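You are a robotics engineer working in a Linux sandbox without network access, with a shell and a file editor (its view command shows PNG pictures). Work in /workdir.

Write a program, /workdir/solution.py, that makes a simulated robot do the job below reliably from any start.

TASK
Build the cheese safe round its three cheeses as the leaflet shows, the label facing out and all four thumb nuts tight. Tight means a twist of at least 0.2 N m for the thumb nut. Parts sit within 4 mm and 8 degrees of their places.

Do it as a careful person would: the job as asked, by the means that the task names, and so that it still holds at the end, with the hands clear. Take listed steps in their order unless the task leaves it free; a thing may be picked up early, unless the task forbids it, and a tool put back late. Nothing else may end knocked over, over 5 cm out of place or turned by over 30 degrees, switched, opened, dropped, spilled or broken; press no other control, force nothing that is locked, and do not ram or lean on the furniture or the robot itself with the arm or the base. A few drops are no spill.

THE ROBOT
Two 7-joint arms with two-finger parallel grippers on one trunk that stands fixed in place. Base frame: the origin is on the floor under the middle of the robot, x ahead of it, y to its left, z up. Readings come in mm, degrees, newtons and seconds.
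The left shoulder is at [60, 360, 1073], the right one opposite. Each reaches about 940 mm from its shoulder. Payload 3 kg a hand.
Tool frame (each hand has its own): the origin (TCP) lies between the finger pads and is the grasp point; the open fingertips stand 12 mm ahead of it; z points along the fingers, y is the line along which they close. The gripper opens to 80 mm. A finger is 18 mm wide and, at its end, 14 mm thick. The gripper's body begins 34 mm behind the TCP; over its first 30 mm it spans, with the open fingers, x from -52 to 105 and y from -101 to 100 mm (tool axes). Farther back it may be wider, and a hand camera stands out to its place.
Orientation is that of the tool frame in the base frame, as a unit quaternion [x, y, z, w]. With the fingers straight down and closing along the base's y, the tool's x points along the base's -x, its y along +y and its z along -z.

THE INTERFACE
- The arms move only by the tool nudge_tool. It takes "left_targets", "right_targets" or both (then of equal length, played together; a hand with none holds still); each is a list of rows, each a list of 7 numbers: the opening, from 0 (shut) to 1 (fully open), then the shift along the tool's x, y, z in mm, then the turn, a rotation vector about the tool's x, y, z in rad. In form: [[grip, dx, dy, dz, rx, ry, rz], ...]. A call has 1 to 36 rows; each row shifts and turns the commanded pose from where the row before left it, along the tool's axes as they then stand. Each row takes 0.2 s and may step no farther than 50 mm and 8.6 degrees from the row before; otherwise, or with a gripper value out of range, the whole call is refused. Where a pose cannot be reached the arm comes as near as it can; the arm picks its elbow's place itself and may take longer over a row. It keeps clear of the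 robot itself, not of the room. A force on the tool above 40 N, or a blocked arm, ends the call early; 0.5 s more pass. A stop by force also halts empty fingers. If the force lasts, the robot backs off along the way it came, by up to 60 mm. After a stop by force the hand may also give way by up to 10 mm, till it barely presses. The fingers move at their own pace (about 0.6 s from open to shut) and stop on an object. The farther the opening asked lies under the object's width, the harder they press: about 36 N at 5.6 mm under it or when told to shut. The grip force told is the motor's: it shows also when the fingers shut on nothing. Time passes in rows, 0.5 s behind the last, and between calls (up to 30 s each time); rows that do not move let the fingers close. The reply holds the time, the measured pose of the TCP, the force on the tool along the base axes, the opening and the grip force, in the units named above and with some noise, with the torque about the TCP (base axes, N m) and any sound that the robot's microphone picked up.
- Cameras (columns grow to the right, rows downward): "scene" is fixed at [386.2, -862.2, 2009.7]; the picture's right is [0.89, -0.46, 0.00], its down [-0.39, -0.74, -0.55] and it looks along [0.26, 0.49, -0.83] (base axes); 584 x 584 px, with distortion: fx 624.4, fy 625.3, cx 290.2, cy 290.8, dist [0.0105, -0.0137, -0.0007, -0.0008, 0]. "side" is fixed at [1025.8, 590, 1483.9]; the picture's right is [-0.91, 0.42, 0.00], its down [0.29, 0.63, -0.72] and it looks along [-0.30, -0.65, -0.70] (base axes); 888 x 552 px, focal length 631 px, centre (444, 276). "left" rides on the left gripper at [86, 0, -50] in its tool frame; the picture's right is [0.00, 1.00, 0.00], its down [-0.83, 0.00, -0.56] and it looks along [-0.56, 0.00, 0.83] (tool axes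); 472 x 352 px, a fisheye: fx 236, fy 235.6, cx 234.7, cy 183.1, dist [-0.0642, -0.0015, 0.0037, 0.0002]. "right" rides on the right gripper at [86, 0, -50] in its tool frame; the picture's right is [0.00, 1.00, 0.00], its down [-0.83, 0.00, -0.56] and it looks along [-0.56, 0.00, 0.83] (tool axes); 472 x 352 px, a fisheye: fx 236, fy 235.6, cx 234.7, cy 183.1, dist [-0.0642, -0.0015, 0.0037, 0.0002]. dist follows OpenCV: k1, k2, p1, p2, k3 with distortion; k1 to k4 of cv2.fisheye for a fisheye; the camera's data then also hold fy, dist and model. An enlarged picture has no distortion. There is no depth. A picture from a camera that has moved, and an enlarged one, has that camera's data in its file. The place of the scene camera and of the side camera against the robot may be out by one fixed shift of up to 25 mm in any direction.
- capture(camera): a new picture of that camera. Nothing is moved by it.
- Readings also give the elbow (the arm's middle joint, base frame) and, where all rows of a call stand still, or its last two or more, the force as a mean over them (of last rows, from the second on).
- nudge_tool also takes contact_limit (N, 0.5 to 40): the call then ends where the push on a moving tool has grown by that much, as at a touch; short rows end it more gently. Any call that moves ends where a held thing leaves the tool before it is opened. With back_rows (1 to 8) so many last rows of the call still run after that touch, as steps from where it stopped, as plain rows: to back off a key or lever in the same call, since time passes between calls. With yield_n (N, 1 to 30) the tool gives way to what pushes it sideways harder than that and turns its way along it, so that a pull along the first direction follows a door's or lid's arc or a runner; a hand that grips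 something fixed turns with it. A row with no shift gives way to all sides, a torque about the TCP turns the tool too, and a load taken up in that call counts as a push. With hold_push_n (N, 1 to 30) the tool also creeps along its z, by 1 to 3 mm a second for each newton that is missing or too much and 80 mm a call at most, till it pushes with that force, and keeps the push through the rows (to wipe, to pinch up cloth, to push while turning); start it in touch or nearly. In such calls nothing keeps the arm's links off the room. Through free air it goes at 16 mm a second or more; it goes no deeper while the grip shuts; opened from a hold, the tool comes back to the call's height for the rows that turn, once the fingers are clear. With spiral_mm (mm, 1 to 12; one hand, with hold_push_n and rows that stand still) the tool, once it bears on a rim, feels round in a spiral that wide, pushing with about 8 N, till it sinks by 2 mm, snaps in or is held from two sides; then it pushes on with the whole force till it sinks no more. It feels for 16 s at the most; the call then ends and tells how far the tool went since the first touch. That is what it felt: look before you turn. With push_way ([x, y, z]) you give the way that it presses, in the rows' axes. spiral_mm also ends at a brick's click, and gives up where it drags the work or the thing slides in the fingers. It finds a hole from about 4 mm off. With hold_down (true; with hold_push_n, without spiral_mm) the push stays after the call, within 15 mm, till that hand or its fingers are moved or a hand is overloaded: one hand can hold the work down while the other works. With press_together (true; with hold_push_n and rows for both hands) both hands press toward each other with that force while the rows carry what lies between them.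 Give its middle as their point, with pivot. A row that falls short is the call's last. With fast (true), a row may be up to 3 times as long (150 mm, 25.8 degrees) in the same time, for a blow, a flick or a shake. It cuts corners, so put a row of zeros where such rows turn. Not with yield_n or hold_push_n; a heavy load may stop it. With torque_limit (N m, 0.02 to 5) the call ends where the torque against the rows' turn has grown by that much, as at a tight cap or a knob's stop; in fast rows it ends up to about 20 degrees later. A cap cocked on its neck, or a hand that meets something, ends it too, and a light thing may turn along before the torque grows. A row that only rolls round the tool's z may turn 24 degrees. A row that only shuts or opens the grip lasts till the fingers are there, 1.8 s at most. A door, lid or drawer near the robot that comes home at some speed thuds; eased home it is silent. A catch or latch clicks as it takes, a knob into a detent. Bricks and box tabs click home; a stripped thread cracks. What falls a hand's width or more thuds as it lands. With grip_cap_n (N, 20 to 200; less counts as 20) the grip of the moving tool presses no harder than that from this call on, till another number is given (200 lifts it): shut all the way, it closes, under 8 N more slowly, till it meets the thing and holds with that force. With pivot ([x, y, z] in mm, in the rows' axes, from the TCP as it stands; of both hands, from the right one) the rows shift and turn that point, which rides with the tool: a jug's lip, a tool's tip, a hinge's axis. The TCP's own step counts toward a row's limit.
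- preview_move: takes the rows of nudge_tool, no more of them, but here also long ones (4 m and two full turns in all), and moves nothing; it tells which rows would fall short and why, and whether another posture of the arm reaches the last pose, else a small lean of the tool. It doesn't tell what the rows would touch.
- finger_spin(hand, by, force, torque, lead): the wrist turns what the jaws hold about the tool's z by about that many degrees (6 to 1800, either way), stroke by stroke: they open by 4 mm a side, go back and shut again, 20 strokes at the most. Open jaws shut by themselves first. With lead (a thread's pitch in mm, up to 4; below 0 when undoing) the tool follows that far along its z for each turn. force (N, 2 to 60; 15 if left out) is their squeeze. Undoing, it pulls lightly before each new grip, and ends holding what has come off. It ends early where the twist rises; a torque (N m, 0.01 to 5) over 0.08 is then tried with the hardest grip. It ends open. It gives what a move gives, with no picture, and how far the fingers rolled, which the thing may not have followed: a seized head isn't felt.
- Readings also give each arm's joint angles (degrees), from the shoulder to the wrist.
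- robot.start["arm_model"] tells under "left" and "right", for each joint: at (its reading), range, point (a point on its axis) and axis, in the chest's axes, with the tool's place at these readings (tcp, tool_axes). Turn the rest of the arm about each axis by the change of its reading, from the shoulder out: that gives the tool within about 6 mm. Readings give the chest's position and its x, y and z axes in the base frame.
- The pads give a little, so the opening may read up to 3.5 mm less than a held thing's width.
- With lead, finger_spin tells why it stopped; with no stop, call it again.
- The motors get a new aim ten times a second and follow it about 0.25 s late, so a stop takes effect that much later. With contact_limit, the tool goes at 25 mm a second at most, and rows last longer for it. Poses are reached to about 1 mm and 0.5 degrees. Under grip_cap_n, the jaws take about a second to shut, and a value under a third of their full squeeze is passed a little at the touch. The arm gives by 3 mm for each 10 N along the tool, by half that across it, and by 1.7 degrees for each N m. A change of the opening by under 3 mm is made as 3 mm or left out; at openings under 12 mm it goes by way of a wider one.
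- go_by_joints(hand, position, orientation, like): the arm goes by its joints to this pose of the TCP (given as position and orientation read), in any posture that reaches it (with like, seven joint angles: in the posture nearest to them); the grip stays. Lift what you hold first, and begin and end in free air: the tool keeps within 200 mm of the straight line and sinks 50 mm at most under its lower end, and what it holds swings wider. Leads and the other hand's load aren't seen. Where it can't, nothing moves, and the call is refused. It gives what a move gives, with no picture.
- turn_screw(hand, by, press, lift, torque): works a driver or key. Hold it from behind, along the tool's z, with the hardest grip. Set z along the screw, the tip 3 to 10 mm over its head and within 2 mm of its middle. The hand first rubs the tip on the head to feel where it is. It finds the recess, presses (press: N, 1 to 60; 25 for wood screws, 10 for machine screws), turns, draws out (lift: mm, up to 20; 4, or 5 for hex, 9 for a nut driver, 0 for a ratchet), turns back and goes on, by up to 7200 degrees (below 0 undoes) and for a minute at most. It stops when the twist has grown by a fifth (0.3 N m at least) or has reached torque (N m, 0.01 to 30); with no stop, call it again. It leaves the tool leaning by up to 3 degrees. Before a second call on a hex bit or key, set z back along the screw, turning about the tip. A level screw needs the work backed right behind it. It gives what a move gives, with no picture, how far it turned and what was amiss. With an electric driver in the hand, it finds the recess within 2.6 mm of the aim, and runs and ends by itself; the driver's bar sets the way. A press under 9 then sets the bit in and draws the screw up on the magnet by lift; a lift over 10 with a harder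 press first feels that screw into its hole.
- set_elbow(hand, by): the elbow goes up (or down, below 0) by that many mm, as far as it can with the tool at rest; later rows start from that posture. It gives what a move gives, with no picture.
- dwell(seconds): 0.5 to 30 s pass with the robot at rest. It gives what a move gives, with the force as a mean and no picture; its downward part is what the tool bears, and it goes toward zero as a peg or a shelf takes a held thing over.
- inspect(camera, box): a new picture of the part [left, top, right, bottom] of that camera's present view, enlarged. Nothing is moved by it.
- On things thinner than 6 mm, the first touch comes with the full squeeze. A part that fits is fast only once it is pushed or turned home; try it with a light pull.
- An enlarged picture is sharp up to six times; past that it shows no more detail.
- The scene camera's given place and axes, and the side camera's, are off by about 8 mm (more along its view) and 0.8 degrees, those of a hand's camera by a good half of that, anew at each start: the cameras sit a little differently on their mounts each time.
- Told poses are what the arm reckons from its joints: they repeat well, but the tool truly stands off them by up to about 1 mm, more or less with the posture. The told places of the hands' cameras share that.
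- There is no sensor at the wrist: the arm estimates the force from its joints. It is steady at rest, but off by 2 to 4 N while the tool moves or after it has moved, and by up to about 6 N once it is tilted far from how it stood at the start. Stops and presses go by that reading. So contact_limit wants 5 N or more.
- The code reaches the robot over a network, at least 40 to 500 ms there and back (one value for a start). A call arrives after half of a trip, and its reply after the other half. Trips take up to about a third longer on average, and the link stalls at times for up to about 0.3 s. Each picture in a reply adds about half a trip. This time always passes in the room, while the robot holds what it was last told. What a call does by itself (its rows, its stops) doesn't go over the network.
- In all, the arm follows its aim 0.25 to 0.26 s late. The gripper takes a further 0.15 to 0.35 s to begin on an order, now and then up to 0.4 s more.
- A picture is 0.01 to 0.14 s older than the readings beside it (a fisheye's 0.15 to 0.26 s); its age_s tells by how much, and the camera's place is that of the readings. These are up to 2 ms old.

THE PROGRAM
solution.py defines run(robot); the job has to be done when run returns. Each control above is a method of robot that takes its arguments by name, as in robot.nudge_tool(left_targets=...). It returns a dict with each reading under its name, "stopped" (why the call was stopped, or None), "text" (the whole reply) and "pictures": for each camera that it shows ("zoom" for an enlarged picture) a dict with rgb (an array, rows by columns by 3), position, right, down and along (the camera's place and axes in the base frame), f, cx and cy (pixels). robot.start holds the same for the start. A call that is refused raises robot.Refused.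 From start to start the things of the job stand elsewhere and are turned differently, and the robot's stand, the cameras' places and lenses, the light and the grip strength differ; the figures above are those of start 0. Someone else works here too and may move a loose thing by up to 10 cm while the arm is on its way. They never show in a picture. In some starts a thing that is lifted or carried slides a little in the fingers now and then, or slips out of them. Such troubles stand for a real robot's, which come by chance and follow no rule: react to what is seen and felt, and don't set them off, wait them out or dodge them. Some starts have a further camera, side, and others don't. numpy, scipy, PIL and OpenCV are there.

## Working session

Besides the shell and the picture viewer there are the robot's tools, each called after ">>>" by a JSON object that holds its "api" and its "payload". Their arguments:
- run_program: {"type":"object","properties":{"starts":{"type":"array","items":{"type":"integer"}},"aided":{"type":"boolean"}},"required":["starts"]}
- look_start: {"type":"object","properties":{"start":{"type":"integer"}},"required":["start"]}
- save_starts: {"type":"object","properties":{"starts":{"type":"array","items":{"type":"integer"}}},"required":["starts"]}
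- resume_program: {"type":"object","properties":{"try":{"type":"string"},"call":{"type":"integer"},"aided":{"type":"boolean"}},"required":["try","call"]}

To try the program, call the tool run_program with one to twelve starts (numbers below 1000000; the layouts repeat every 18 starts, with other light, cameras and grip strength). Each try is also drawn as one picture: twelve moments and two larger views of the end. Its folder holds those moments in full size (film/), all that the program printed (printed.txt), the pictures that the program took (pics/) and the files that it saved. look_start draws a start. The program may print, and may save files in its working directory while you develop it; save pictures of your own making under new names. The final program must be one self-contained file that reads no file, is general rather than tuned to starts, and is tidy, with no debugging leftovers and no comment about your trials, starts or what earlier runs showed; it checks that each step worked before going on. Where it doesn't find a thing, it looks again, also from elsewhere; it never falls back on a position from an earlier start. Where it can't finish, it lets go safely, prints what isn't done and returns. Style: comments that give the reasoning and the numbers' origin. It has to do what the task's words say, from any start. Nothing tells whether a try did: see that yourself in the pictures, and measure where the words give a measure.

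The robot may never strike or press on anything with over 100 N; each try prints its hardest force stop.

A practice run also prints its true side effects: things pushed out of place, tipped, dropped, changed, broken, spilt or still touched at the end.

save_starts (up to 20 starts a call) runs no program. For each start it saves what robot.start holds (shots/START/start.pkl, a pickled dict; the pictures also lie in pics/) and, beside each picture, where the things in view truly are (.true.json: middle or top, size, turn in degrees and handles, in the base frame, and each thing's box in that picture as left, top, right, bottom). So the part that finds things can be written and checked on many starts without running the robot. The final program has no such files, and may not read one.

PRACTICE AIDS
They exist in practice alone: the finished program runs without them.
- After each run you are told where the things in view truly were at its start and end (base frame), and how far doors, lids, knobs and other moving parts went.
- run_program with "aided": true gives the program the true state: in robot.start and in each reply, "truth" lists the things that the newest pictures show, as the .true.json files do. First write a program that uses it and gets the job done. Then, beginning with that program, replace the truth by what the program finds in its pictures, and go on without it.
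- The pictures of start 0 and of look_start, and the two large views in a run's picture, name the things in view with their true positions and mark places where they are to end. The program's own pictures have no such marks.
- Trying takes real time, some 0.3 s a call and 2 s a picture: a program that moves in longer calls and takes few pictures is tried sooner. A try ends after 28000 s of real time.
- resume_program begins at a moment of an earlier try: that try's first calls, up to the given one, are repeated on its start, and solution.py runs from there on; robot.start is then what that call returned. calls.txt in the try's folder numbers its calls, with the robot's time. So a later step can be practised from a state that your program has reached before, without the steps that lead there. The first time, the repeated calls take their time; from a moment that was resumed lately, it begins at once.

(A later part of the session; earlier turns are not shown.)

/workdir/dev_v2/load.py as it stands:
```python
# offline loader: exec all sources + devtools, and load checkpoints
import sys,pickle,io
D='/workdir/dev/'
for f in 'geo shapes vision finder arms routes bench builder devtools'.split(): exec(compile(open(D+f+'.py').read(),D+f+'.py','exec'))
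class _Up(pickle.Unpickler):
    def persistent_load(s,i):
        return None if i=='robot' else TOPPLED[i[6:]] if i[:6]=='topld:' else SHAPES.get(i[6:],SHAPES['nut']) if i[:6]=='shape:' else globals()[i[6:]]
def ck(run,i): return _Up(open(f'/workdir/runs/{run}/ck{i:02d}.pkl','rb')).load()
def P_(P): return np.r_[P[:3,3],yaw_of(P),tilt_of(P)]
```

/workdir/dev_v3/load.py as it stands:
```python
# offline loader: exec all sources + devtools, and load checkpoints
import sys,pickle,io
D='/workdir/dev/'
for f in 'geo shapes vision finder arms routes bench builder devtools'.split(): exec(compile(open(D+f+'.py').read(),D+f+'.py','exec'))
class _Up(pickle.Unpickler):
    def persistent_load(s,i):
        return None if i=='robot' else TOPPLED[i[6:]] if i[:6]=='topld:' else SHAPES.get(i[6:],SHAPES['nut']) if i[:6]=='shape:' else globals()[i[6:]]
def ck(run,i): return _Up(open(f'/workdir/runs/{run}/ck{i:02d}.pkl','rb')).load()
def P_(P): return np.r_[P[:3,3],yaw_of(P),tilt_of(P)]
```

```bash
cd /workdir; cat dev/arms.py dev/routes.py
```

```text
# ----------------------------------------------------------------------------
# The arms
# ----------------------------------------------------------------------------

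class Mishap(Exception):
    """Something did not go as planned; the step looks again and starts over."""


def tool_pose(x, y, z, yaw, tilt=0.0, lean=0.0):
    """Fingers down with the camera's side heading to `yaw`, then tilted about
    the tool's y and leaned about its x. These six numbers are a 'stance'."""
    return placed(x, y, z, yaw) @ turn("x", 180) @ turn("y", tilt) @ turn("x", lean)


class Arm:
    def __init__(self, name, start):
        self.name, self.side = name, 1 if name == "left" else -1
        self.shoulder = np.array([60.0, 360.0 * self.side, 1073.0])
        # Out of the other arm's way, and 600 mm from the shoulder: at about 520 the upper arm stands upright,
        # where the first and third joints lose their hold on each other.
        self.rest = tool_pose(640, 470, 1020, 180) if name == "left" else tool_pose(630, -540, 1020, 180)
        self.held = self.grip = None
        self.bound_for, self.misses = self.rest, []     # its latest goal, and those after which something went wrong
        self.opening = 80.0         # as asked; `width` is as measured
        self.read(start)
        self.camera = Camera(name, start["pictures"][name], self.pose)

    def read(self, reply, rows=None):
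        """`aim` is the commanded pose, from which the next rows count. The tool sticks and slips
        about it by 0.4 mm at random, so after rows that ran through, a reading corrects it only in part."""
        axes = Rotation.from_quat(reply[self.name + "_orientation"]).as_matrix()
        self.pose = frame(reply[self.name + "_position"], axes)
        self.width = reply[self.name + "_gripper_width"]
        self.squeeze = reply[self.name + "_grip_force"]
        self.force = np.array(reply[self.name + "_contact_force"])
        self.moment = np.array(reply[self.name + "_moment"])
        self.joints = reply[self.name + "_joint angles"]
        if rows is None:
            self.aim = self.pose
        else:
            for row in rows:
                self.aim = self.aim @ from_step(np.array(row[1:]))
            self.aim = between(self.aim, self.pose, 0.6 if np.abs(self.force).max() < 4 else 0.0)

    @property
    def span(self):
        """How far apart the fingers are, or are about to be."""
        return self.grip.width if self.held else self.opening

    def pinches(self, grip):
        """Is something of the grip's width between the fingers? The pads give by up to 3.5 mm."""
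        return grip.width - 4.5 < self.width < grip.width + 2.5 and self.squeeze > 2

    def easy_yaw(self, place):
        """The middle of the 310 degrees that the wrist can turn through there."""
        x, y = np.moveaxis(np.asarray(place)[..., :2] - self.shoulder[:2], -1, 0)
        return 180 + np.degrees(np.arctan2(y, x)) - 45 * self.side

    def twist(self, pose):
        return wrap(yaw_of(pose) - self.easy_yaw(pose[:3, 3]))

    def stance(self, pose):
        _, pitch, roll = Rotation.from_matrix(pose[:3, :3]).as_euler("ZYX", degrees=True)
        return np.r_[pose[:3, 3], self.easy_yaw(pose[:3, 3]) + self.twist(pose), -pitch, wrap(roll - 180)]

    def spare_reach(self, places, fingers=-UP):
        """From the arm model: the wrist's middle lies 207 mm behind the TCP and
        88 mm aside, and stays within 719 mm of the shoulder."""
        wrist = places - 207 * fingers - self.shoulder
        return 719 - np.hypot((wrist * fingers).sum(-1), np.linalg.norm(np.cross(wrist, fingers), axis=-1) - 88)

    def reaches(self, pose, spare=8.0):
        return self.spare_reach(pose[:3, 3], pose[:3, 2]) >= spare and abs(self.twist(pose)) < 145

    def bend(self, places, fingers):
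        """By how many degrees the fingers stay steeper than the forearm, with the elbow upright; a turn to the side
        counts for a third. In line with the forearm, the wrist flips over. From the arm model: the upper arm is
        327 long, the forearm 393, and its axis dips 12 degrees more than its chord."""
        outward = (places - self.shoulder) * (1, 1, 0)
        outward /= np.linalg.norm(outward, axis=-1, keepdims=True)
        ahead, aside = (fingers * outward).sum(-1), np.cross(fingers, outward)[..., 2]
        span = np.clip(719 - self.spare_reach(places, fingers), 300, 719)
        drop = self.shoulder[2] - places[..., 2] + 207 * fingers[..., 2] + 88 * ahead
        dip = np.arcsin(drop / span) + np.arccos((span ** 2 + 393 ** 2 - 327 ** 2) / (2 * 393 * span)) + np.radians(12)
        return np.degrees(-ahead * np.sin(dip) - fingers[..., 2] * np.cos(dip) + np.abs(aside) / 3)

    def want_of_bend(self, pose):
        return max(25 - self.bend(pose[:3, 3], pose[:3, 2]), 0)

    def misses_at(self, pose):
        return sum(distance < 25 and angle < 20 for distance, angle in (gap(pose, miss) for miss in self.misses))

    def is_at_ease(self, pose):
        """Neither nearly stretched nor near the upright."""
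        return self.reaches(pose, 15) and np.linalg.norm((pose[:3, 3] - self.shoulder)[:2]) > 575

    def within_reach(self, pose, spare=4.0):
        """The pose, drawn level towards the shoulder as far as need be."""
        inward = (self.shoulder - pose[:3, 3]) * (1, 1, 0)
        poses = (frame(share * inward) @ pose for share in np.arange(0, 0.6, 0.004))
        return next((p for p in poses if self.spare_reach(p[:3, 3], p[:3, 2]) >= spare), pose)

    def climb(self, pose, height):
        """Poses from this one up to a height, straight up as far as the arm is long enough."""
        rise = max(height - pose[2, 3], 0)
        return [pose] + [self.within_reach(shift(z=z) @ pose) for z in np.linspace(0, rise, int(rise / 44 + 1.99))[1:]]

    def route(self, poses, step, degrees=8.0):
        """Poses through the given ones, no more than a step apart. With a tilted hand, yaw and lean add up."""
        route, stance = [poses[0]], self.stance(poses[0])
        for pose in poses[1:]:
            way = self.stance(pose) - stance
            angle = np.hypot(abs(way[3]) + abs(way[5]), way[4])
            count = int(np.ceil(max(np.linalg.norm(way[:3]) / step, angle / degrees, 1e-6)))
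            route += [tool_pose(*(stance + way * (i + 1) / count)) for i in range(count)]
            stance = stance + way
        return route

    def rows(self, poses, step, degrees=8.0):
        return self.rows_along(self.route([self.aim, *poses], step, degrees))

    def rows_along(self, route):
        return [[self.opening / 80, *map(float, to_step(inverse(a) @ b))] for a, b in zip(route, route[1:])]

    def still(self, count):
        return [[self.opening / 80] + [0.0] * 6] * count

    def roll(self, degrees, step=23.9):
        """Rows that only roll about the fingers, clockwise from above; they may be 24 degrees long."""
        count = max(1, int(np.ceil(abs(degrees) / step)))
        return [[self.opening / 80] + [0.0] * 5 + [float(np.radians(degrees / count))]] * count


class Rig:
    """Moves and pictures; keeps the arms' readings up to date."""

    def __init__(self, robot):
        self.robot = robot
        self.left, self.right = self.arms = Arm("left", robot.start), Arm("right", robot.start)

    def play(self, rows, **options):
        """Play {arm: rows} together. Returns why they were stopped, if they were."""
        count = max(map(len, rows.values()))
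        for first in range(0, count, 36):
            now = {arm: (own + arm.still(count - len(own)))[first:first + 36] for arm, own in rows.items()}
            try:
                reply = self.robot.nudge_tool(**{arm.name + "_targets": own for arm, own in now.items()}, **options)
            except self.robot.Refused as refusal:
                raise Mishap(f"a move was refused ({refusal})") from refusal
            stopped = reply["stopped"] or next((key for key in reply if "out of reach" in key), None)
            for arm, own in now.items():
                arm.read(reply, None if stopped else own)
            if stopped:
                return stopped
        return None

    def move(self, routes, step=45.0, settle=0):
        """Move {arm: poses} through free air, a load at 150 mm/s at most; `settle` still rows let the arms come to rest."""
        stopped = self.play({arm: arm.rows(poses, min(step, 30) if arm.held else step) + arm.still(settle)
                             for arm, poses in routes.items()})
        if stopped:
            raise Mishap(stopped)
        for arm, poses in routes.items():
            if arm.held and not arm.pinches(arm.grip):
                raise Mishap(f"the {arm.held.kind} has left the fingers")
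            distance, angle = gap(arm.pose, poses[-1])
            if distance > 6 or angle > 3:
                raise Mishap(f"the {arm.name} arm ended {distance:.0f} mm and {angle:.0f} degrees off its aim")

    def can_follow(self, arm, poses):
        route = arm.route([arm.aim, *poses], 45)
        route = [route[i] for i in np.linspace(0, len(route) - 1, min(len(route), 36)).astype(int)]
        reply = self.robot.preview_move(**{arm.name + "_targets": arm.rows_along(route)})
        return arm.name + " hand would fall short" not in reply

    def go_by_joints(self, arm, goals, posture):
        """To the first of these poses that the robot doesn't refuse."""
        for goal in goals:
            with suppress(self.robot.Refused):
                return arm.read(self.robot.go_by_joints(
                    hand=arm.name, position=goal[:3, 3].tolist(), like=posture,
                    orientation=Rotation.from_matrix(goal[:3, :3]).as_quat().tolist()))
        print(f"The {arm.name} arm keeps its posture.")

    def picture(self, arm):
        picture = self.robot.capture(camera=arm.name)["pictures"][arm.name]
        return View(picture, arm.camera, arm.width)

    def enlarged(self, arm, points, margin=6.0):
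        """An enlarged picture round these points and `margin` mm more, or None if they are out of view."""
        lens = arm.camera.lens
        seen = apply(inverse(arm.pose @ arm.camera.mount), points)
        seen = seen[seen[:, 2] > np.cos(np.radians(52)) * np.linalg.norm(seen, axis=1)]
        if not len(seen):
            return None
        pixels = to_pixels(lens, seen)
        border = margin * lens["f"] / np.linalg.norm(seen, axis=1)[:, None]
        low, high = (pixels - border).min(0), (pixels + border).max(0)
        # Six times is the most that shows more detail: a box of 472 / 6 pixels.
        half = np.maximum((high - low) / 2, 39)
        size = np.array([472, 352])
        box = np.r_[np.maximum((low + high) / 2 - half, 0), np.minimum((low + high) / 2 + half, size)]
        if (box[2:] - box[:2]).min() < 20:
            return None
        picture = self.robot.inspect(camera=arm.name, box=[int(b) for b in box])["pictures"]["zoom"]
        return View(picture, arm.camera, arm.width)


# ----------------------------------------------------------------------------
# Routes for sliding and for carrying
# ----------------------------------------------------------------------------

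ROOM = ((200, -1100), (1300, 900))      # more than the hands can reach


def hand_and_load(opening, held=None):
    return np.vstack([hand_skin(opening)] + ([apply(held.pose, held.shape.skin)] if held else []))


def clearance(tool, opening, cloud, held=None):
    """How near the hand, and what it holds, come to the cloud's points (up to 25 mm)."""
    least = nearest_box(apply(inverse(tool), cloud), hand_boxes(opening), 25.0)
    if held:
        least = nearest_box(apply(inverse(tool @ held.pose), cloud), held.shape.bulk, least)
    return least


def table_clearance(tool, opening, held=None):
    return nearest_box(apply(tool, hand_and_load(opening, held)), TABLE_BLOCK, 25.0)


def is_clear(arm, poses, cloud):
    return all(clearance(pose, arm.span, cloud, arm.held) > 12 and table_clearance(pose, arm.span, arm.held) > 4
               for pose in arm.route(poses, 12))


def room_map(things, area):
    """A function that tells how far points are, seen from above, from the things and from the area's border."""
    low, high = np.array(area)
    free = np.pad(np.ones((high - low) // 2, np.uint8), 1)

    def cells(points):
        index = ((points[..., :2] - low) / 2 + 1).astype(int).clip(0, np.array(free.shape) - 1)
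        return index[..., 0], index[..., 1]

    free[cells(things)] = 0
    distances = 2 * cv2.distanceTransform(free, cv2.DIST_L2, 5)
    return lambda points: distances[cells(points)]


def ticks_through(place, low, high):
    """Lattice lines 10 mm apart, in x and in y, that cover an area and cross at the place; and its index among them."""
    before = np.maximum(np.ceil((place[:2] - low) / 10), 0).astype(int)
    return [np.arange(p - 10 * n, max(p, end) + 10, 10) for p, n, end in zip(place, before, high)], tuple(before)


def cheapest_route(where, toll, first, goal_cost):
    """Search a lattice of three dimensions, in which a step costs its length by `where` times
    the toll. Returns `where` along the way from the node `first` to the best goal, or None."""
    number = np.arange(toll.size).reshape(toll.shape)
    nodes, links = np.argwhere(np.isfinite(toll)), []
    for move in lattice((-1, -1, -1), (1, 1, 1), 1)[:13].astype(int):   # the other 13 are their opposites
        inner = nodes[((nodes + move >= 0) & (nodes + move < toll.shape)).all(1)]
        a, b = tuple(inner.T), tuple((inner + move).T)
        cost = np.linalg.norm(where[a] - where[b], axis=1) * (toll[a] + toll[b]) / 2
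        links.append(np.column_stack([number[a], number[b], cost])[np.isfinite(cost)])
    links = np.vstack(links)
    graph = coo_matrix((links[:, 2], links[:, :2].T.astype(int)), shape=(toll.size,) * 2)
    cost, before = dijkstra(graph, directed=False, indices=number[first], return_predecessors=True)
    cost += goal_cost.ravel()
    route = [cost.argmin()]
    while before[route[-1]] >= 0:
        route.append(before[route[-1]])
    return where.reshape(toll.size, -1)[route[::-1]] if np.isfinite(cost.min()) else None


def slide_planner(part, cloud, overhang, turns, goal_cost):
    """A function that, given an arm and its grip on a flat part, returns the part's moves on the cheapest way to a good
    goal, each counted from where it is now; or None. goal_cost takes a function that carries a point of the part to all
    poses of the lattice, and their yaws. The part may jut out over the table's front edge. A degree counts as 2 mm."""
    start, half = part.footprint()
    (xs, ys), first = ticks_through(part.middle, np.add(TABLE_AREA[0], 40), TABLE_AREA[1])
    first += (np.abs(turns).argmin(),)
    x, y, yaws = np.meshgrid(xs, ys, yaw_of(start) + turns, indexing="ij")
    cos, sin = np.cos(np.radians(yaws)), np.sin(np.radians(yaws))

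    def carried(point):
        u, v, w = apply(inverse(start) @ part.pose, point)
        return np.stack([x + cos * u - sin * v, y + sin * u + cos * v, np.full(x.shape, TABLE + w)], -1)

    def room_for(points, pose, above, area):
        room = room_map(cloud[cloud[:, 2] > above], area)
        return np.min([room(carried(point)) for point in apply(pose, points)], 0)

    outline = np.vstack([along_edges(rectangle(*half, 0), 12)[0], lattice((*-half, 0), (*half, 0), 300)])
    own_room = room_for(outline, inverse(part.pose) @ start, 0, np.subtract(TABLE_AREA, [(overhang, 0), (0, 0)]))
    # It may have come to rest against something, so for its first 30 mm it may brush along that.
    leaving = np.hypot(x - start[0, 3], y - start[1, 3]) + 2 * np.abs(turns) < 31
    own_room, goal_costs = np.where(leaving, own_room.clip(3.1), own_room), goal_cost(carried, yaws)

    def plan(arm, grip):
        tool, span = part.pose @ grip.pose, grip.opening / 2 + 14
        fingers = lattice((-9, -span, 0), (9, span, 0), 200)
        body = np.vstack([lattice((-35, -104, -34), (35, 104, -34), 35), lattice((-52, 0, -40), (110, 0, -40), 27),
                          lattice((0, -104, -150), (0, 104, -150), 35)])
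        room = np.min([own_room, room_for(fingers, grip.pose, tool[2, 3] - 15, TABLE_AREA),
                       room_for(body, grip.pose, apply(tool, body)[:, 2].min() - 6, ROOM) - 14], 0)
        places = carried(grip.pose[:3, 3])
        pointing = carried(apply(grip.pose, UP)) - places
        twist = arm.easy_yaw(tool[:3, 3]) + arm.twist(tool) + turns - arm.easy_yaw(places)
        in_reach = (arm.spare_reach(places, pointing) > 6) & (arm.bend(places, pointing) > 0) & (np.abs(twist) < 145)
        toll = np.where(in_reach & (room > 3), 1 + 150 / room.clip(3) ** 2, np.inf)
        toll[first] = 1
        route = cheapest_route(np.stack([x, y, 2 * yaws], -1), toll, first, np.where(room > 6, goal_costs, np.inf))
        return None if route is None else [placed(*node[:2], TABLE, node[2] / 2) @ inverse(start) for node in route]

    return plan


def least_heights(body, xs, ys, stages, cloud):
    """How high the TCP has to be at each place and in each stage of its turn for the body's
    points to pass 4 mm over the table, and 8 mm over or 15 mm beside all that stands on it."""
    low = np.array([xs[0], ys[0]]) - 350
    grid = np.stack(np.meshgrid(np.arange(low[0], xs[-1] + 350, 5), np.arange(low[1], ys[-1] + 350, 5),
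                                indexing="ij"), -1)
    skyline = (TABLE + 4) * ((grid > TABLE_BLOCK[0, 0, :2]) & (grid < TABLE_BLOCK[0, 1, :2])).all(-1)
    cells = np.rint((cloud[:, :2] - low) / 5).astype(int).clip(0, np.array(skyline.shape) - 1)
    np.maximum.at(skyline, tuple(cells.T), cloud[:, 2] + 8)
    skyline = cv2.dilate(skyline, cv2.getStructuringElement(cv2.MORPH_ELLIPSE, (7, 7)))
    width = skyline.shape[1]
    nodes = (70 + 2 * np.arange(len(xs)))[:, None, None] * width + (70 + 2 * np.arange(len(ys)))[:, None]
    heights = []
    for angles in stages:
        points = apply(tool_pose(0, 0, 0, *angles), body)
        points = points[np.argsort(points[:, 2])]
        offsets, lowest = np.unique(np.rint(points[:, :2] / 5).astype(int) @ (width, 1), return_index=True)
        heights.append((skyline.ravel()[nodes + offsets] - points[lowest, 2]).max(-1))
    return np.stack(heights, -1)


def carry_route(arm, goal, cloud):
    """Poses that keep the load low, over bare table and away from its edge, so that a slip does least harm."""
    part, start, end = arm.held, arm.stance(arm.aim), arm.stance(goal)
    stages = np.linspace(start[3:], end[3:], int(np.linalg.norm(end[3:] - start[3:]) / 7.9) + 2)
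    (xs, ys), first = ticks_through(start, np.minimum(start, end)[:2] - 120, np.maximum(start, end)[:2] + 120)
    floor = min(start[2], end[2])
    x, y, stage = np.meshgrid(xs, ys, np.arange(len(stages)), indexing="ij")
    z = np.maximum(least_heights(hand_and_load(arm.span, part), xs, ys, stages, cloud), floor)
    places, tools = np.stack([x, y, z], -1), [tool_pose(0, 0, 0, *angles) for angles in stages]
    load = places + [apply(tool @ part.pose, part.shape.middle) for tool in tools]
    spare = np.stack([arm.spare_reach(places[:, :, i], tool[:3, 2]) for i, tool in enumerate(tools)], -1)
    # A falling part can hit what is within its own size. It rolls by 100 mm or so: from 110 to 190 mm
    # inside the edge, it stays both on the table and within reach.
    size = np.linalg.norm(part.shape.high)
    toll = (1 + (z - floor) / 20 + 3 * (1 - room_map(cloud, ROOM)(load) / size).clip(0)
            + (np.abs(load[..., 0] - TABLE_AREA[0][0] - 150) - 40).clip(0) / 20
            + 30 * ((spare < 8) | (np.abs(stages[:, 0] - arm.easy_yaw(places)) > 150)))
    goal_cost = np.full(toll.shape, np.inf)
    goal_cost[np.abs(xs - end[0]).argmin(), np.abs(ys - end[1]).argmin(), -1] = 0
    route = cheapest_route(np.concatenate([places, 8.0 * stage[..., None]], -1), toll, (*first, 0), goal_cost)
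    route[-1, :2] = end[:2]
    # It rises early: dropped right beside an obstacle, a tall part would topple onto it.
    way = np.r_[0, np.linalg.norm(np.diff(route[:, :2], axis=0), axis=1).cumsum()]
    ahead = way - way[:, None]
    route[:, 2] = np.where((ahead > -21) & (ahead < 21 + 0.6 * part.shape.high[2]), route[:, 2], 0).max(1)
    route[[0, -1], 2] = np.maximum(route[[0, -1], 2], (start[2], end[2]))
    return [tool_pose(*node[:3], *stages[round(node[3] / 8)]) for node in [*route[:-1:2], route[-1]]] + [goal]
```

```bash
cd /workdir; cat dev/lg; for s in 39 49 30; do echo == $s; dev/lg 019_start$s 2 3 200 | head -40; done
```

```text
#!/bin/bash
# lg RUN from to [width]
awk "/===== $2 /{p=1} /===== $3 /{p=0} p" /workdir/runs/$1/log.txt | grep '^\[' | sed 's/{.contact_limit.: \([0-9]*\).0}/CL\1/; s/stopped nudge_tool.*as was asked.*/STOP/; s/ M\[[^]]*\]//g; s/  */ /g' | cut -c1-${4:-150}
== 39
[31 62] ===== 2 bring the base within reach
[32 68] play r21 [763.6 -71. 826.7 289.63 0.13 -0.19] w60.1 g0.1 F[-0.1 0.1 0.9] 
[33 68] fit base sup 0.89 d [-0.18 0.35 -0.22 0. -0.03 -0.04] at [838.29 -75.63 739.66 -70.37 0.03]
[34 70] play r2 [762.9 -71.5 778.3 289.63 0.07 -0.09] w60.1 g0.0 F[0.2 0.7 0.5] 
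[35 72] play r4 [762.1 -70.8 766.6 289.63 0.13 -0.19] w60.1 g0.1 F[ 0.6 -0.2 1.8] CL7 
[36 73] play r1 [762. -70.9 766.4 289.63 -0.23 0.12] w46.6 g37.9 F[1.3 0.8 1.4] 
[37 77] stopped nudge_tool stopped in row 6 (right hand): the force on the tool passed its limit at 40 N (the readings are from after the
[37 77] play r6 [737.6 -44.6 766.1 269.68 -0.16 -0. ] w46.6 g37.6 F[1.2 0.7 0. ] 
[37 77] PRINT Starting the step again: stopped in row 6 (right hand): the force on the tool passed its limit at 40 N (the readings are from after the stop); the commanded pose is now the measured one.
[38 78] play l2 [ 640.3 469.5 1019.6 180.23 -0.34 0.12] w80.0 g0.1 F[ 1.2 0.9 -2.8] r2 [737.6 -44.6 766.1 269.68 -0. 0. ] w46.4 g38.1 F[1.4 1.1 0.1] 
[39 80] play r1 [737.6 -44.6 766.3 269.68 -0. 0. ] w59.4 g0.1 F[0.5 0.5 0.9] 
[40 85] play r23 [737.7 -45. 876.2 269.68 -0. 0. ] w59.4 g0.0 F[ 0.9 0.3 -0.2] CL12 
== 49
[31 60] ===== 2 bring the base within reach
[32 66] play r20 [768.7 -39.7 825.3 263.84 0.02 -0.32] w60.1 g0.1 F[-0.6 1.3 -1.2] 
[33 66] fit base sup 0.95 d [-0.11 0.51 0.14 0.08 0.04 -0.05] at [837.09 -77.98 739.96 -96.45 0.09]
[34 67] play r2 [770.8 -40.3 777.4 263.84 -0.01 0.16] w60.1 g0.1 F[-0.8 0.6 0.5] 
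[35 69] play r4 [771.1 -40.8 767.3 263.19 -0.01 0.16] w60.1 g0.1 F[ 1.1 1.3 -0.4] CL7 
[36 70] play r1 [770.9 -40.7 767.3 263.35 -0.01 0.16] w46.6 g22.9 F[0.4 0. 2.2] 
[37 72] stopped nudge_tool stopped in row 2 (right hand): the force on the tool passed its limit at 40 N (the readings are from after the
[37 72] play r2 [764.6 -44.1 766.8 259.29 -0.1 0.23] w46.6 g23.0 F[-0.5 0.8 1.1] 
[37 72] PRINT Starting the step again: stopped in row 2 (right hand): the force on the tool passed its limit at 40 N (the readings are from after the stop); the commanded pose is now the measured one.
[38 74] play l2 [ 640.7 469.4 1019.2 179.77 0.11 0. ] w80.0 g0.0 F[-1.6 0.5 0. ] r2 [764.5 -44.1 767. 259.45 -0.01 0.16] w46.6 g22.7 F[-2. 1. -0.2] 
[39 75] play r1 [764.9 -43.8 766.8 258.88 -0.02 0.16] w59.6 g0.0 F[-1.4 1.2 0.5] 
[40 80] play r22 [764.3 -43.8 872.9 258.88 -0.1 0.23] w59.6 g0.2 F[ 0.2 0.6 -0.7] CL12 
== 30
[32 70] ===== 2 bring the base within reach
[33 77] play r21 [753.8 -99.8 827.6 280.39 -0.1 -0.23] w60.1 g0.1 F[-1.5 -0.7 -2. ] 
[34 77] fit base sup 0.94 d [ 0.18 0.76 -0.29 -0.01 0.04 -0.08] at [ 827.91 -116.38 739.65 -79.67 0.05]
[35 79] play r2 [753.9 -98.9 778.1 280.39 -0.09 -0.07] w60.1 g0.0 F[-1.7 -0.1 2.7] 
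[36 81] play r4 [754.2 -99. 766.9 280.39 -0.1 -0.23] w60.1 g0.1 F[-1.8 -1. 2. ] CL7 
[37 83] play r1 [753.7 -99.2 766.6 280.3 0.1 0.23] w46.6 g26.5 F[-0.4 -0.3 2.7] 
[38 86] stopped nudge_tool stopped in row 4 (right hand): the force on the tool passed its limit at 40 N (the readings are from after the
[38 86] play r4 [748.2 -87.2 766.6 270.49 -0.08 0.08] w46.6 g26.3 F[-4.1 1.1 -0.4] 
[38 86] PRINT Starting the step again: stopped in row 4 (right hand): the force on the tool passed its limit at 40 N (the readings are from after the stop); the commanded pose is now the measured one.
[39 87] stopped nudge_tool stopped in row 2 (right hand): the force on the tool passed its limit at 40 N (the readings are from after the
[39 87] play l2 [ 639.8 469.7 1019.4 180. 0.23 -0.23] w80.1 g0.0 F[ 0.3 -0.3 -0.8] r2 [748.2 -87.6 766.4 270.4 -0. 0. ] w46.6 g25.8 F[-1.7 0.6 0.5] 
[40 88] play r1 [748. -87.1 766.5 270.49 -0. 0. ] w59.6 g0.0 F[0.5 0.8 1.5] 
[41 94] play r22 [747.9 -87. 871.8 270.49 -0. 0. ] w59.6 g0.0 F[-1.6 0.1 1.8] CL12 
```

```bash
cd /workdir; for d in runs/01[5-9]_start*; do n=$(basename $d); if awk '/===== 2 /{p=1} /===== 3 /{p=0} p' $d/log.txt | grep -q "w46"; then echo "== $n"; dev/lg $n 2 3 170 | grep -v "^\[[0-9 ]*\] stopped" | sed -n '3p;6,8p' ; fi; done 2>&1 | cut -c1-170 | head -150
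```

```text
== 015_start21
[33 55] fit base sup 0.98 d [ 0.44 -0.83 -0.71 -0. 0.05 -0.08] at [838.14 -76.26 739.34 -70.53 0.05]
[36 59] play r1 [762.5 -71.2 766.5 289.54 0.07 -0.09] w46.5 g26.8 F[-2.8 -0.5 -0.3] 
[37 61] play r6 [738.9 -55.1 766.5 270.16 -0.16 0. ] w46.8 g26.9 F[0. 1.6 1.6] 
[38 62] play r1 [739.1 -56.3 767.6 269.68 -0.16 -0. ] w59.7 g0.1 F[0.4 0.9 0.4] 
== 017_start26
[36 69] fit base sup 0.96 d [ 0.63 0.46 -0.22 0.09 0.02 -0.16] at [828.74 -99.41 739.89 -70.97 0.1 ]
[39 74] play r1 [752.4 -93.9 767.2 288.96 0.31 0.36] w46.6 g42.1 F[-3.1 -1.2 -1. ] 
[40 77] play r4 [736.9 -74.9 766.7 274.13 -0.08 0.08] w46.6 g41.4 F[-0.9 0.6 -0.4] 
[41 79] play r1 [737.5 -75. 767.6 274.13 -0.08 0.08] w59.5 g0.2 F[-0.7 -0.6 -0.6] 
== 017_start30
[34 77] fit base sup 0.95 d [ 0.15 0.49 -0.33 0. 0.07 -0.05] at [ 827.67 -116.43 739.6 -79.67 0.07]
[37 83] play r1 [753.7 -99.5 767.1 280.39 -0.23 0.1 ] w46.6 g25.5 F[-3. -0.2 1.9] 
[38 86] play r4 [748. -86.6 767.4 270.81 -0.24 0.08] w47.1 g25.5 F[0.6 2.2 2.2] 
[39 88] play r1 [748. -87.7 767. 270.32 -0.16 0. ] w59.8 g0.1 F[-1.1 1.1 0.5] 
== 017_start31
[33 62] fit base sup 0.95 d [ 0.57 0.82 -0.25 0.1 0.07 -0.07] at [837.36 -79.21 739.68 -96.44 0.12]
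[36 67] play r1 [771.3 -42. 766.9 263.35 -0.33 0.14] w46.5 g36.5 F[-2.5 -0.5 3. ] 
[37 69] play r2 [765.1 -46.3 766.4 259.13 -0.4 -0.12] w46.5 g37.0 F[1.2 1.8 0.9] 
[38 70] play r1 [765.2 -46.3 767.7 258.56 -0.44 0.36] w59.4 g0.0 F[ 0. -0.6 0. ] 
== 017_start33
[57 108] fit base sup 0.95 d [-0.2 -0.39 -0.08 -0.02 0.04 -0.06] at [ 835.32 -111.79 739.87 -75.67 0.05]
[60 113] play r1 [ 762.7 -108.1 766.9 284.38 -0.14 0.18] w46.7 g22.5 F[-1.8 -0.8 1.7] 
[61 116] play r4 [745.6 -88.8 766.4 269.92 -0.16 -0. ] w47.0 g22.9 F[-1.2 -1.3 -0.4] 
[62 118] play r1 [745.7 -88.7 767.5 269.35 -0.08 0.08] w59.8 g0.2 F[-0.7 -1. 1.1] 
== 017_start35
[34 65] fit base sup 0.94 d [ 0.19 0.5 -0.38 0.03 0.09 -0.08] at [836.97 -76.43 739.72 -81.84 0.1 ]
[37 69] play r1 [763.4 -56.4 767.2 278.19 0.16 -0.01] w46.5 g40.8 F[-1.6 -1.1 -0.2] 
[38 71] play r4 [748.6 -74.9 766.2 268.3 -0.16 -0. ] w46.5 g41.6 F[ 2.1 0.8 -0.3] 
[39 72] play r1 [748.6 -74.7 767.5 268.3 -0.16 -0. ] w59.5 g0.0 F[ 0.5 -0.2 -0.8] 
== 018_start39
[34 66] fit base sup 0.93 d [-0.14 0.23 0.02 0.02 0. -0.01] at [838.35 -75.66 739.76 -70.29 0.02]
[37 72] play r1 [762.1 -70.2 767.5 289.63 -0.2 0.28] w46.6 g37.9 F[-2.6 1.1 0.5] 
[38 75] play r6 [738.3 -45. 766.5 270. -0. 0.32] w46.4 g37.6 F[ 0.8 2. -0.1] 
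[39 78] play r1 [738.7 -45.3 767. 269.84 -0.08 0.08] w59.4 g0.1 F[-0.7 -0.2 0.7] 
== 018_start44
[36 68] fit base sup 0.91 d [-0.33 -0.75 -0.35 0.02 -0.02 -0.05] at [826.45 -99.52 739.65 -70.97 0.03]
[39 74] play r1 [750.6 -93.8 767.5 288.96 -0.16 0.03] w46.8 g24.3 F[-0.7 0.8 -2. ] 
[40 76] play r4 [ 732.3 -100.5 767.3 279.41 -0.32 0.03] w47.1 g24.5 F[-0.4 2. -3.2] 
[41 78] play r1 [ 732.8 -101.2 767. 278.76 -0.24 0.1 ] w60.0 g0.1 F[-1.2 0.1 -1.4] 
== 018_start48
[34 56] fit base sup 0.97 d [ 0.88 -0.17 -0.68 0.07 0.05 -0.09] at [ 827.34 -117.5 739.42 -79.9 0.09]
[37 61] play r1 [ 753.5 -100.5 767.5 280.14 0.01 0.16] w46.6 g26.4 F[ 4.4 -0.9 3.1] 
[38 63] play r4 [746.9 -88.1 766.6 270.65 0.08 0.08] w47.3 g26.2 F[ 0. -4.6 -0.5] 
[39 64] play r1 [746.9 -87.7 766.5 270. -0. 0.16] w59.2 g0.1 F[ 1.2 -2.1 -1. ] 
== 019_start30
[34 77] fit base sup 0.94 d [ 0.18 0.76 -0.29 -0.01 0.04 -0.08] at [ 827.91 -116.38 739.65 -79.67 0.05]
[37 83] play r1 [753.7 -99.2 766.6 280.3 0.1 0.23] w46.6 g26.5 F[-0.4 -0.3 2.7] 
[38 86] play r4 [748.2 -87.2 766.6 270.49 -0.08 0.08] w46.6 g26.3 F[-4.1 1.1 -0.4] 
[38 86] PRINT Starting the step again: stopped in row 4 (right hand): the force on the tool passed its limit at 40 N (the readings are from after the stop); the commanded
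== 019_start39
[33 68] fit base sup 0.89 d [-0.18 0.35 -0.22 0. -0.03 -0.04] at [838.29 -75.63 739.66 -70.37 0.03]
[36 73] play r1 [762. -70.9 766.4 289.63 -0.23 0.12] w46.6 g37.9 F[1.3 0.8 1.4] 
[37 77] play r6 [737.6 -44.6 766.1 269.68 -0.16 -0. ] w46.6 g37.6 F[1.2 0.7 0. ] 
[37 77] PRINT Starting the step again: stopped in row 6 (right hand): the force on the tool passed its limit at 40 N (the readings are from after the stop); the commanded
== 019_start44
[36 69] fit base sup 0.94 d [ 0.01 -0.85 -0.01 0.04 0.03 -0.03] at [826.47 -99.86 740.03 -70.98 0.04]
[39 75] play r1 [750.6 -94.6 767.3 288.97 -0.17 0.44] w46.8 g23.9 F[ 0.7 1.8 -2. ] 
[40 77] play r4 [ 732.7 -101.1 766.4 279.49 -0.16 0.01] w47.2 g23.9 F[-0.9 3.8 -2.5] 
[41 78] play r1 [ 732.8 -101.4 766.8 279.01 -0.16 0.01] w59.1 g0.1 F[-1.2 1. -1.4] 
== 019_start49
[33 66] fit base sup 0.95 d [-0.11 0.51 0.14 0.08 0.04 -0.05] at [837.09 -77.98 739.96 -96.45 0.09]
[36 70] play r1 [770.9 -40.7 767.3 263.35 -0.01 0.16] w46.6 g22.9 F[0.4 0. 2.2] 
[37 72] play r2 [764.6 -44.1 766.8 259.29 -0.1 0.23] w46.6 g23.0 F[-0.5 0.8 1.1] 
[37 72] PRINT Starting the step again: stopped in row 2 (right hand): the force on the tool passed its limit at 40 N (the readings are from after the stop); the commanded
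== 019_start51
[33 59] fit base sup 0.97 d [ 0.01 -0.31 -0.29 0.1 -0.01 -0.07] at [ 836.54 -111.68 739.71 -75.38 0.1 ]
[36 63] play r1 [ 763. -107.4 766.5 284.7 0.02 0.16] w46.6 g30.4 F[ 0.8 -1.1 2.2] 
[37 65] play r4 [746.2 -88.8 766.4 269.84 -0.16 -0. ] w46.6 g29.8 F[-0.9 -1. 0.5] 
[38 66] play r1 [746.7 -88.6 767.3 269.68 -0. 0. ] w59.6 g0.1 F[0.6 0.1 0.6] 
```

```bash
cd /workdir; sed -n 30,45p runs/019_start30/calls.txt | cut -c1-400; ls runs/019_start30 runs/019_start30/pics | head -40; cat dev/pics.py
```

```text
30 69.0 s nudge_tool
31 70.5 s nudge_tool
32 71.1 s inspect
33 77.1 s nudge_tool
34 77.6 s inspect
35 79.3 s nudge_tool
36 81.0 s nudge_tool
37 83.0 s nudge_tool
38 85.6 s nudge_tool
39 87.0 s nudge_tool
40 88.5 s nudge_tool
41 93.9 s nudge_tool
42 98.8 s nudge_tool
43 99.2 s inspect
44 101.0 s nudge_tool
45 103.2 s nudge_tool
runs/019_start30:
calls.txt
ck00.pkl
ck01.pkl
ck02.pkl
ck03.pkl
ck04.pkl
ck05.pkl
ck06.pkl
ck07.pkl
ck08.pkl
ck09.pkl
ck10.pkl
ck11.pkl
ck12.pkl
ck13.pkl
ck14.pkl
ck15.pkl
ck16.pkl
ck17.pkl
ck18.pkl
ck19.pkl
ck20.pkl
film
film.png
log.txt
ov
pics
printed.txt
record.pkl
solution.py

runs/019_start30/pics:
000_left.json
000_left.png
000_right.json
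000_right.png
000_scene.json
000_scene.png
000_side.json
# pics.py RUN out cols scale i j k ...   (call numbers as in log.txt)
import sys; exec(open('/workdir/dev/load.py').read())
R=load_record('/workdir/runs/'+sys.argv[1]); ims=[]
for i in map(int,sys.argv[5:]):
    for c,p in decoded(R[i][2])['pictures'].items():
        im=cv2.resize(p['rgb'],None,fx=float(sys.argv[4]),fy=float(sys.argv[4]),interpolation=cv2.INTER_AREA); cv2.putText(im,str(i),(3,14),0,.5,(255,255,0),1); ims.append(im)
sheet(ims,sys.argv[2],int(sys.argv[3]))
```

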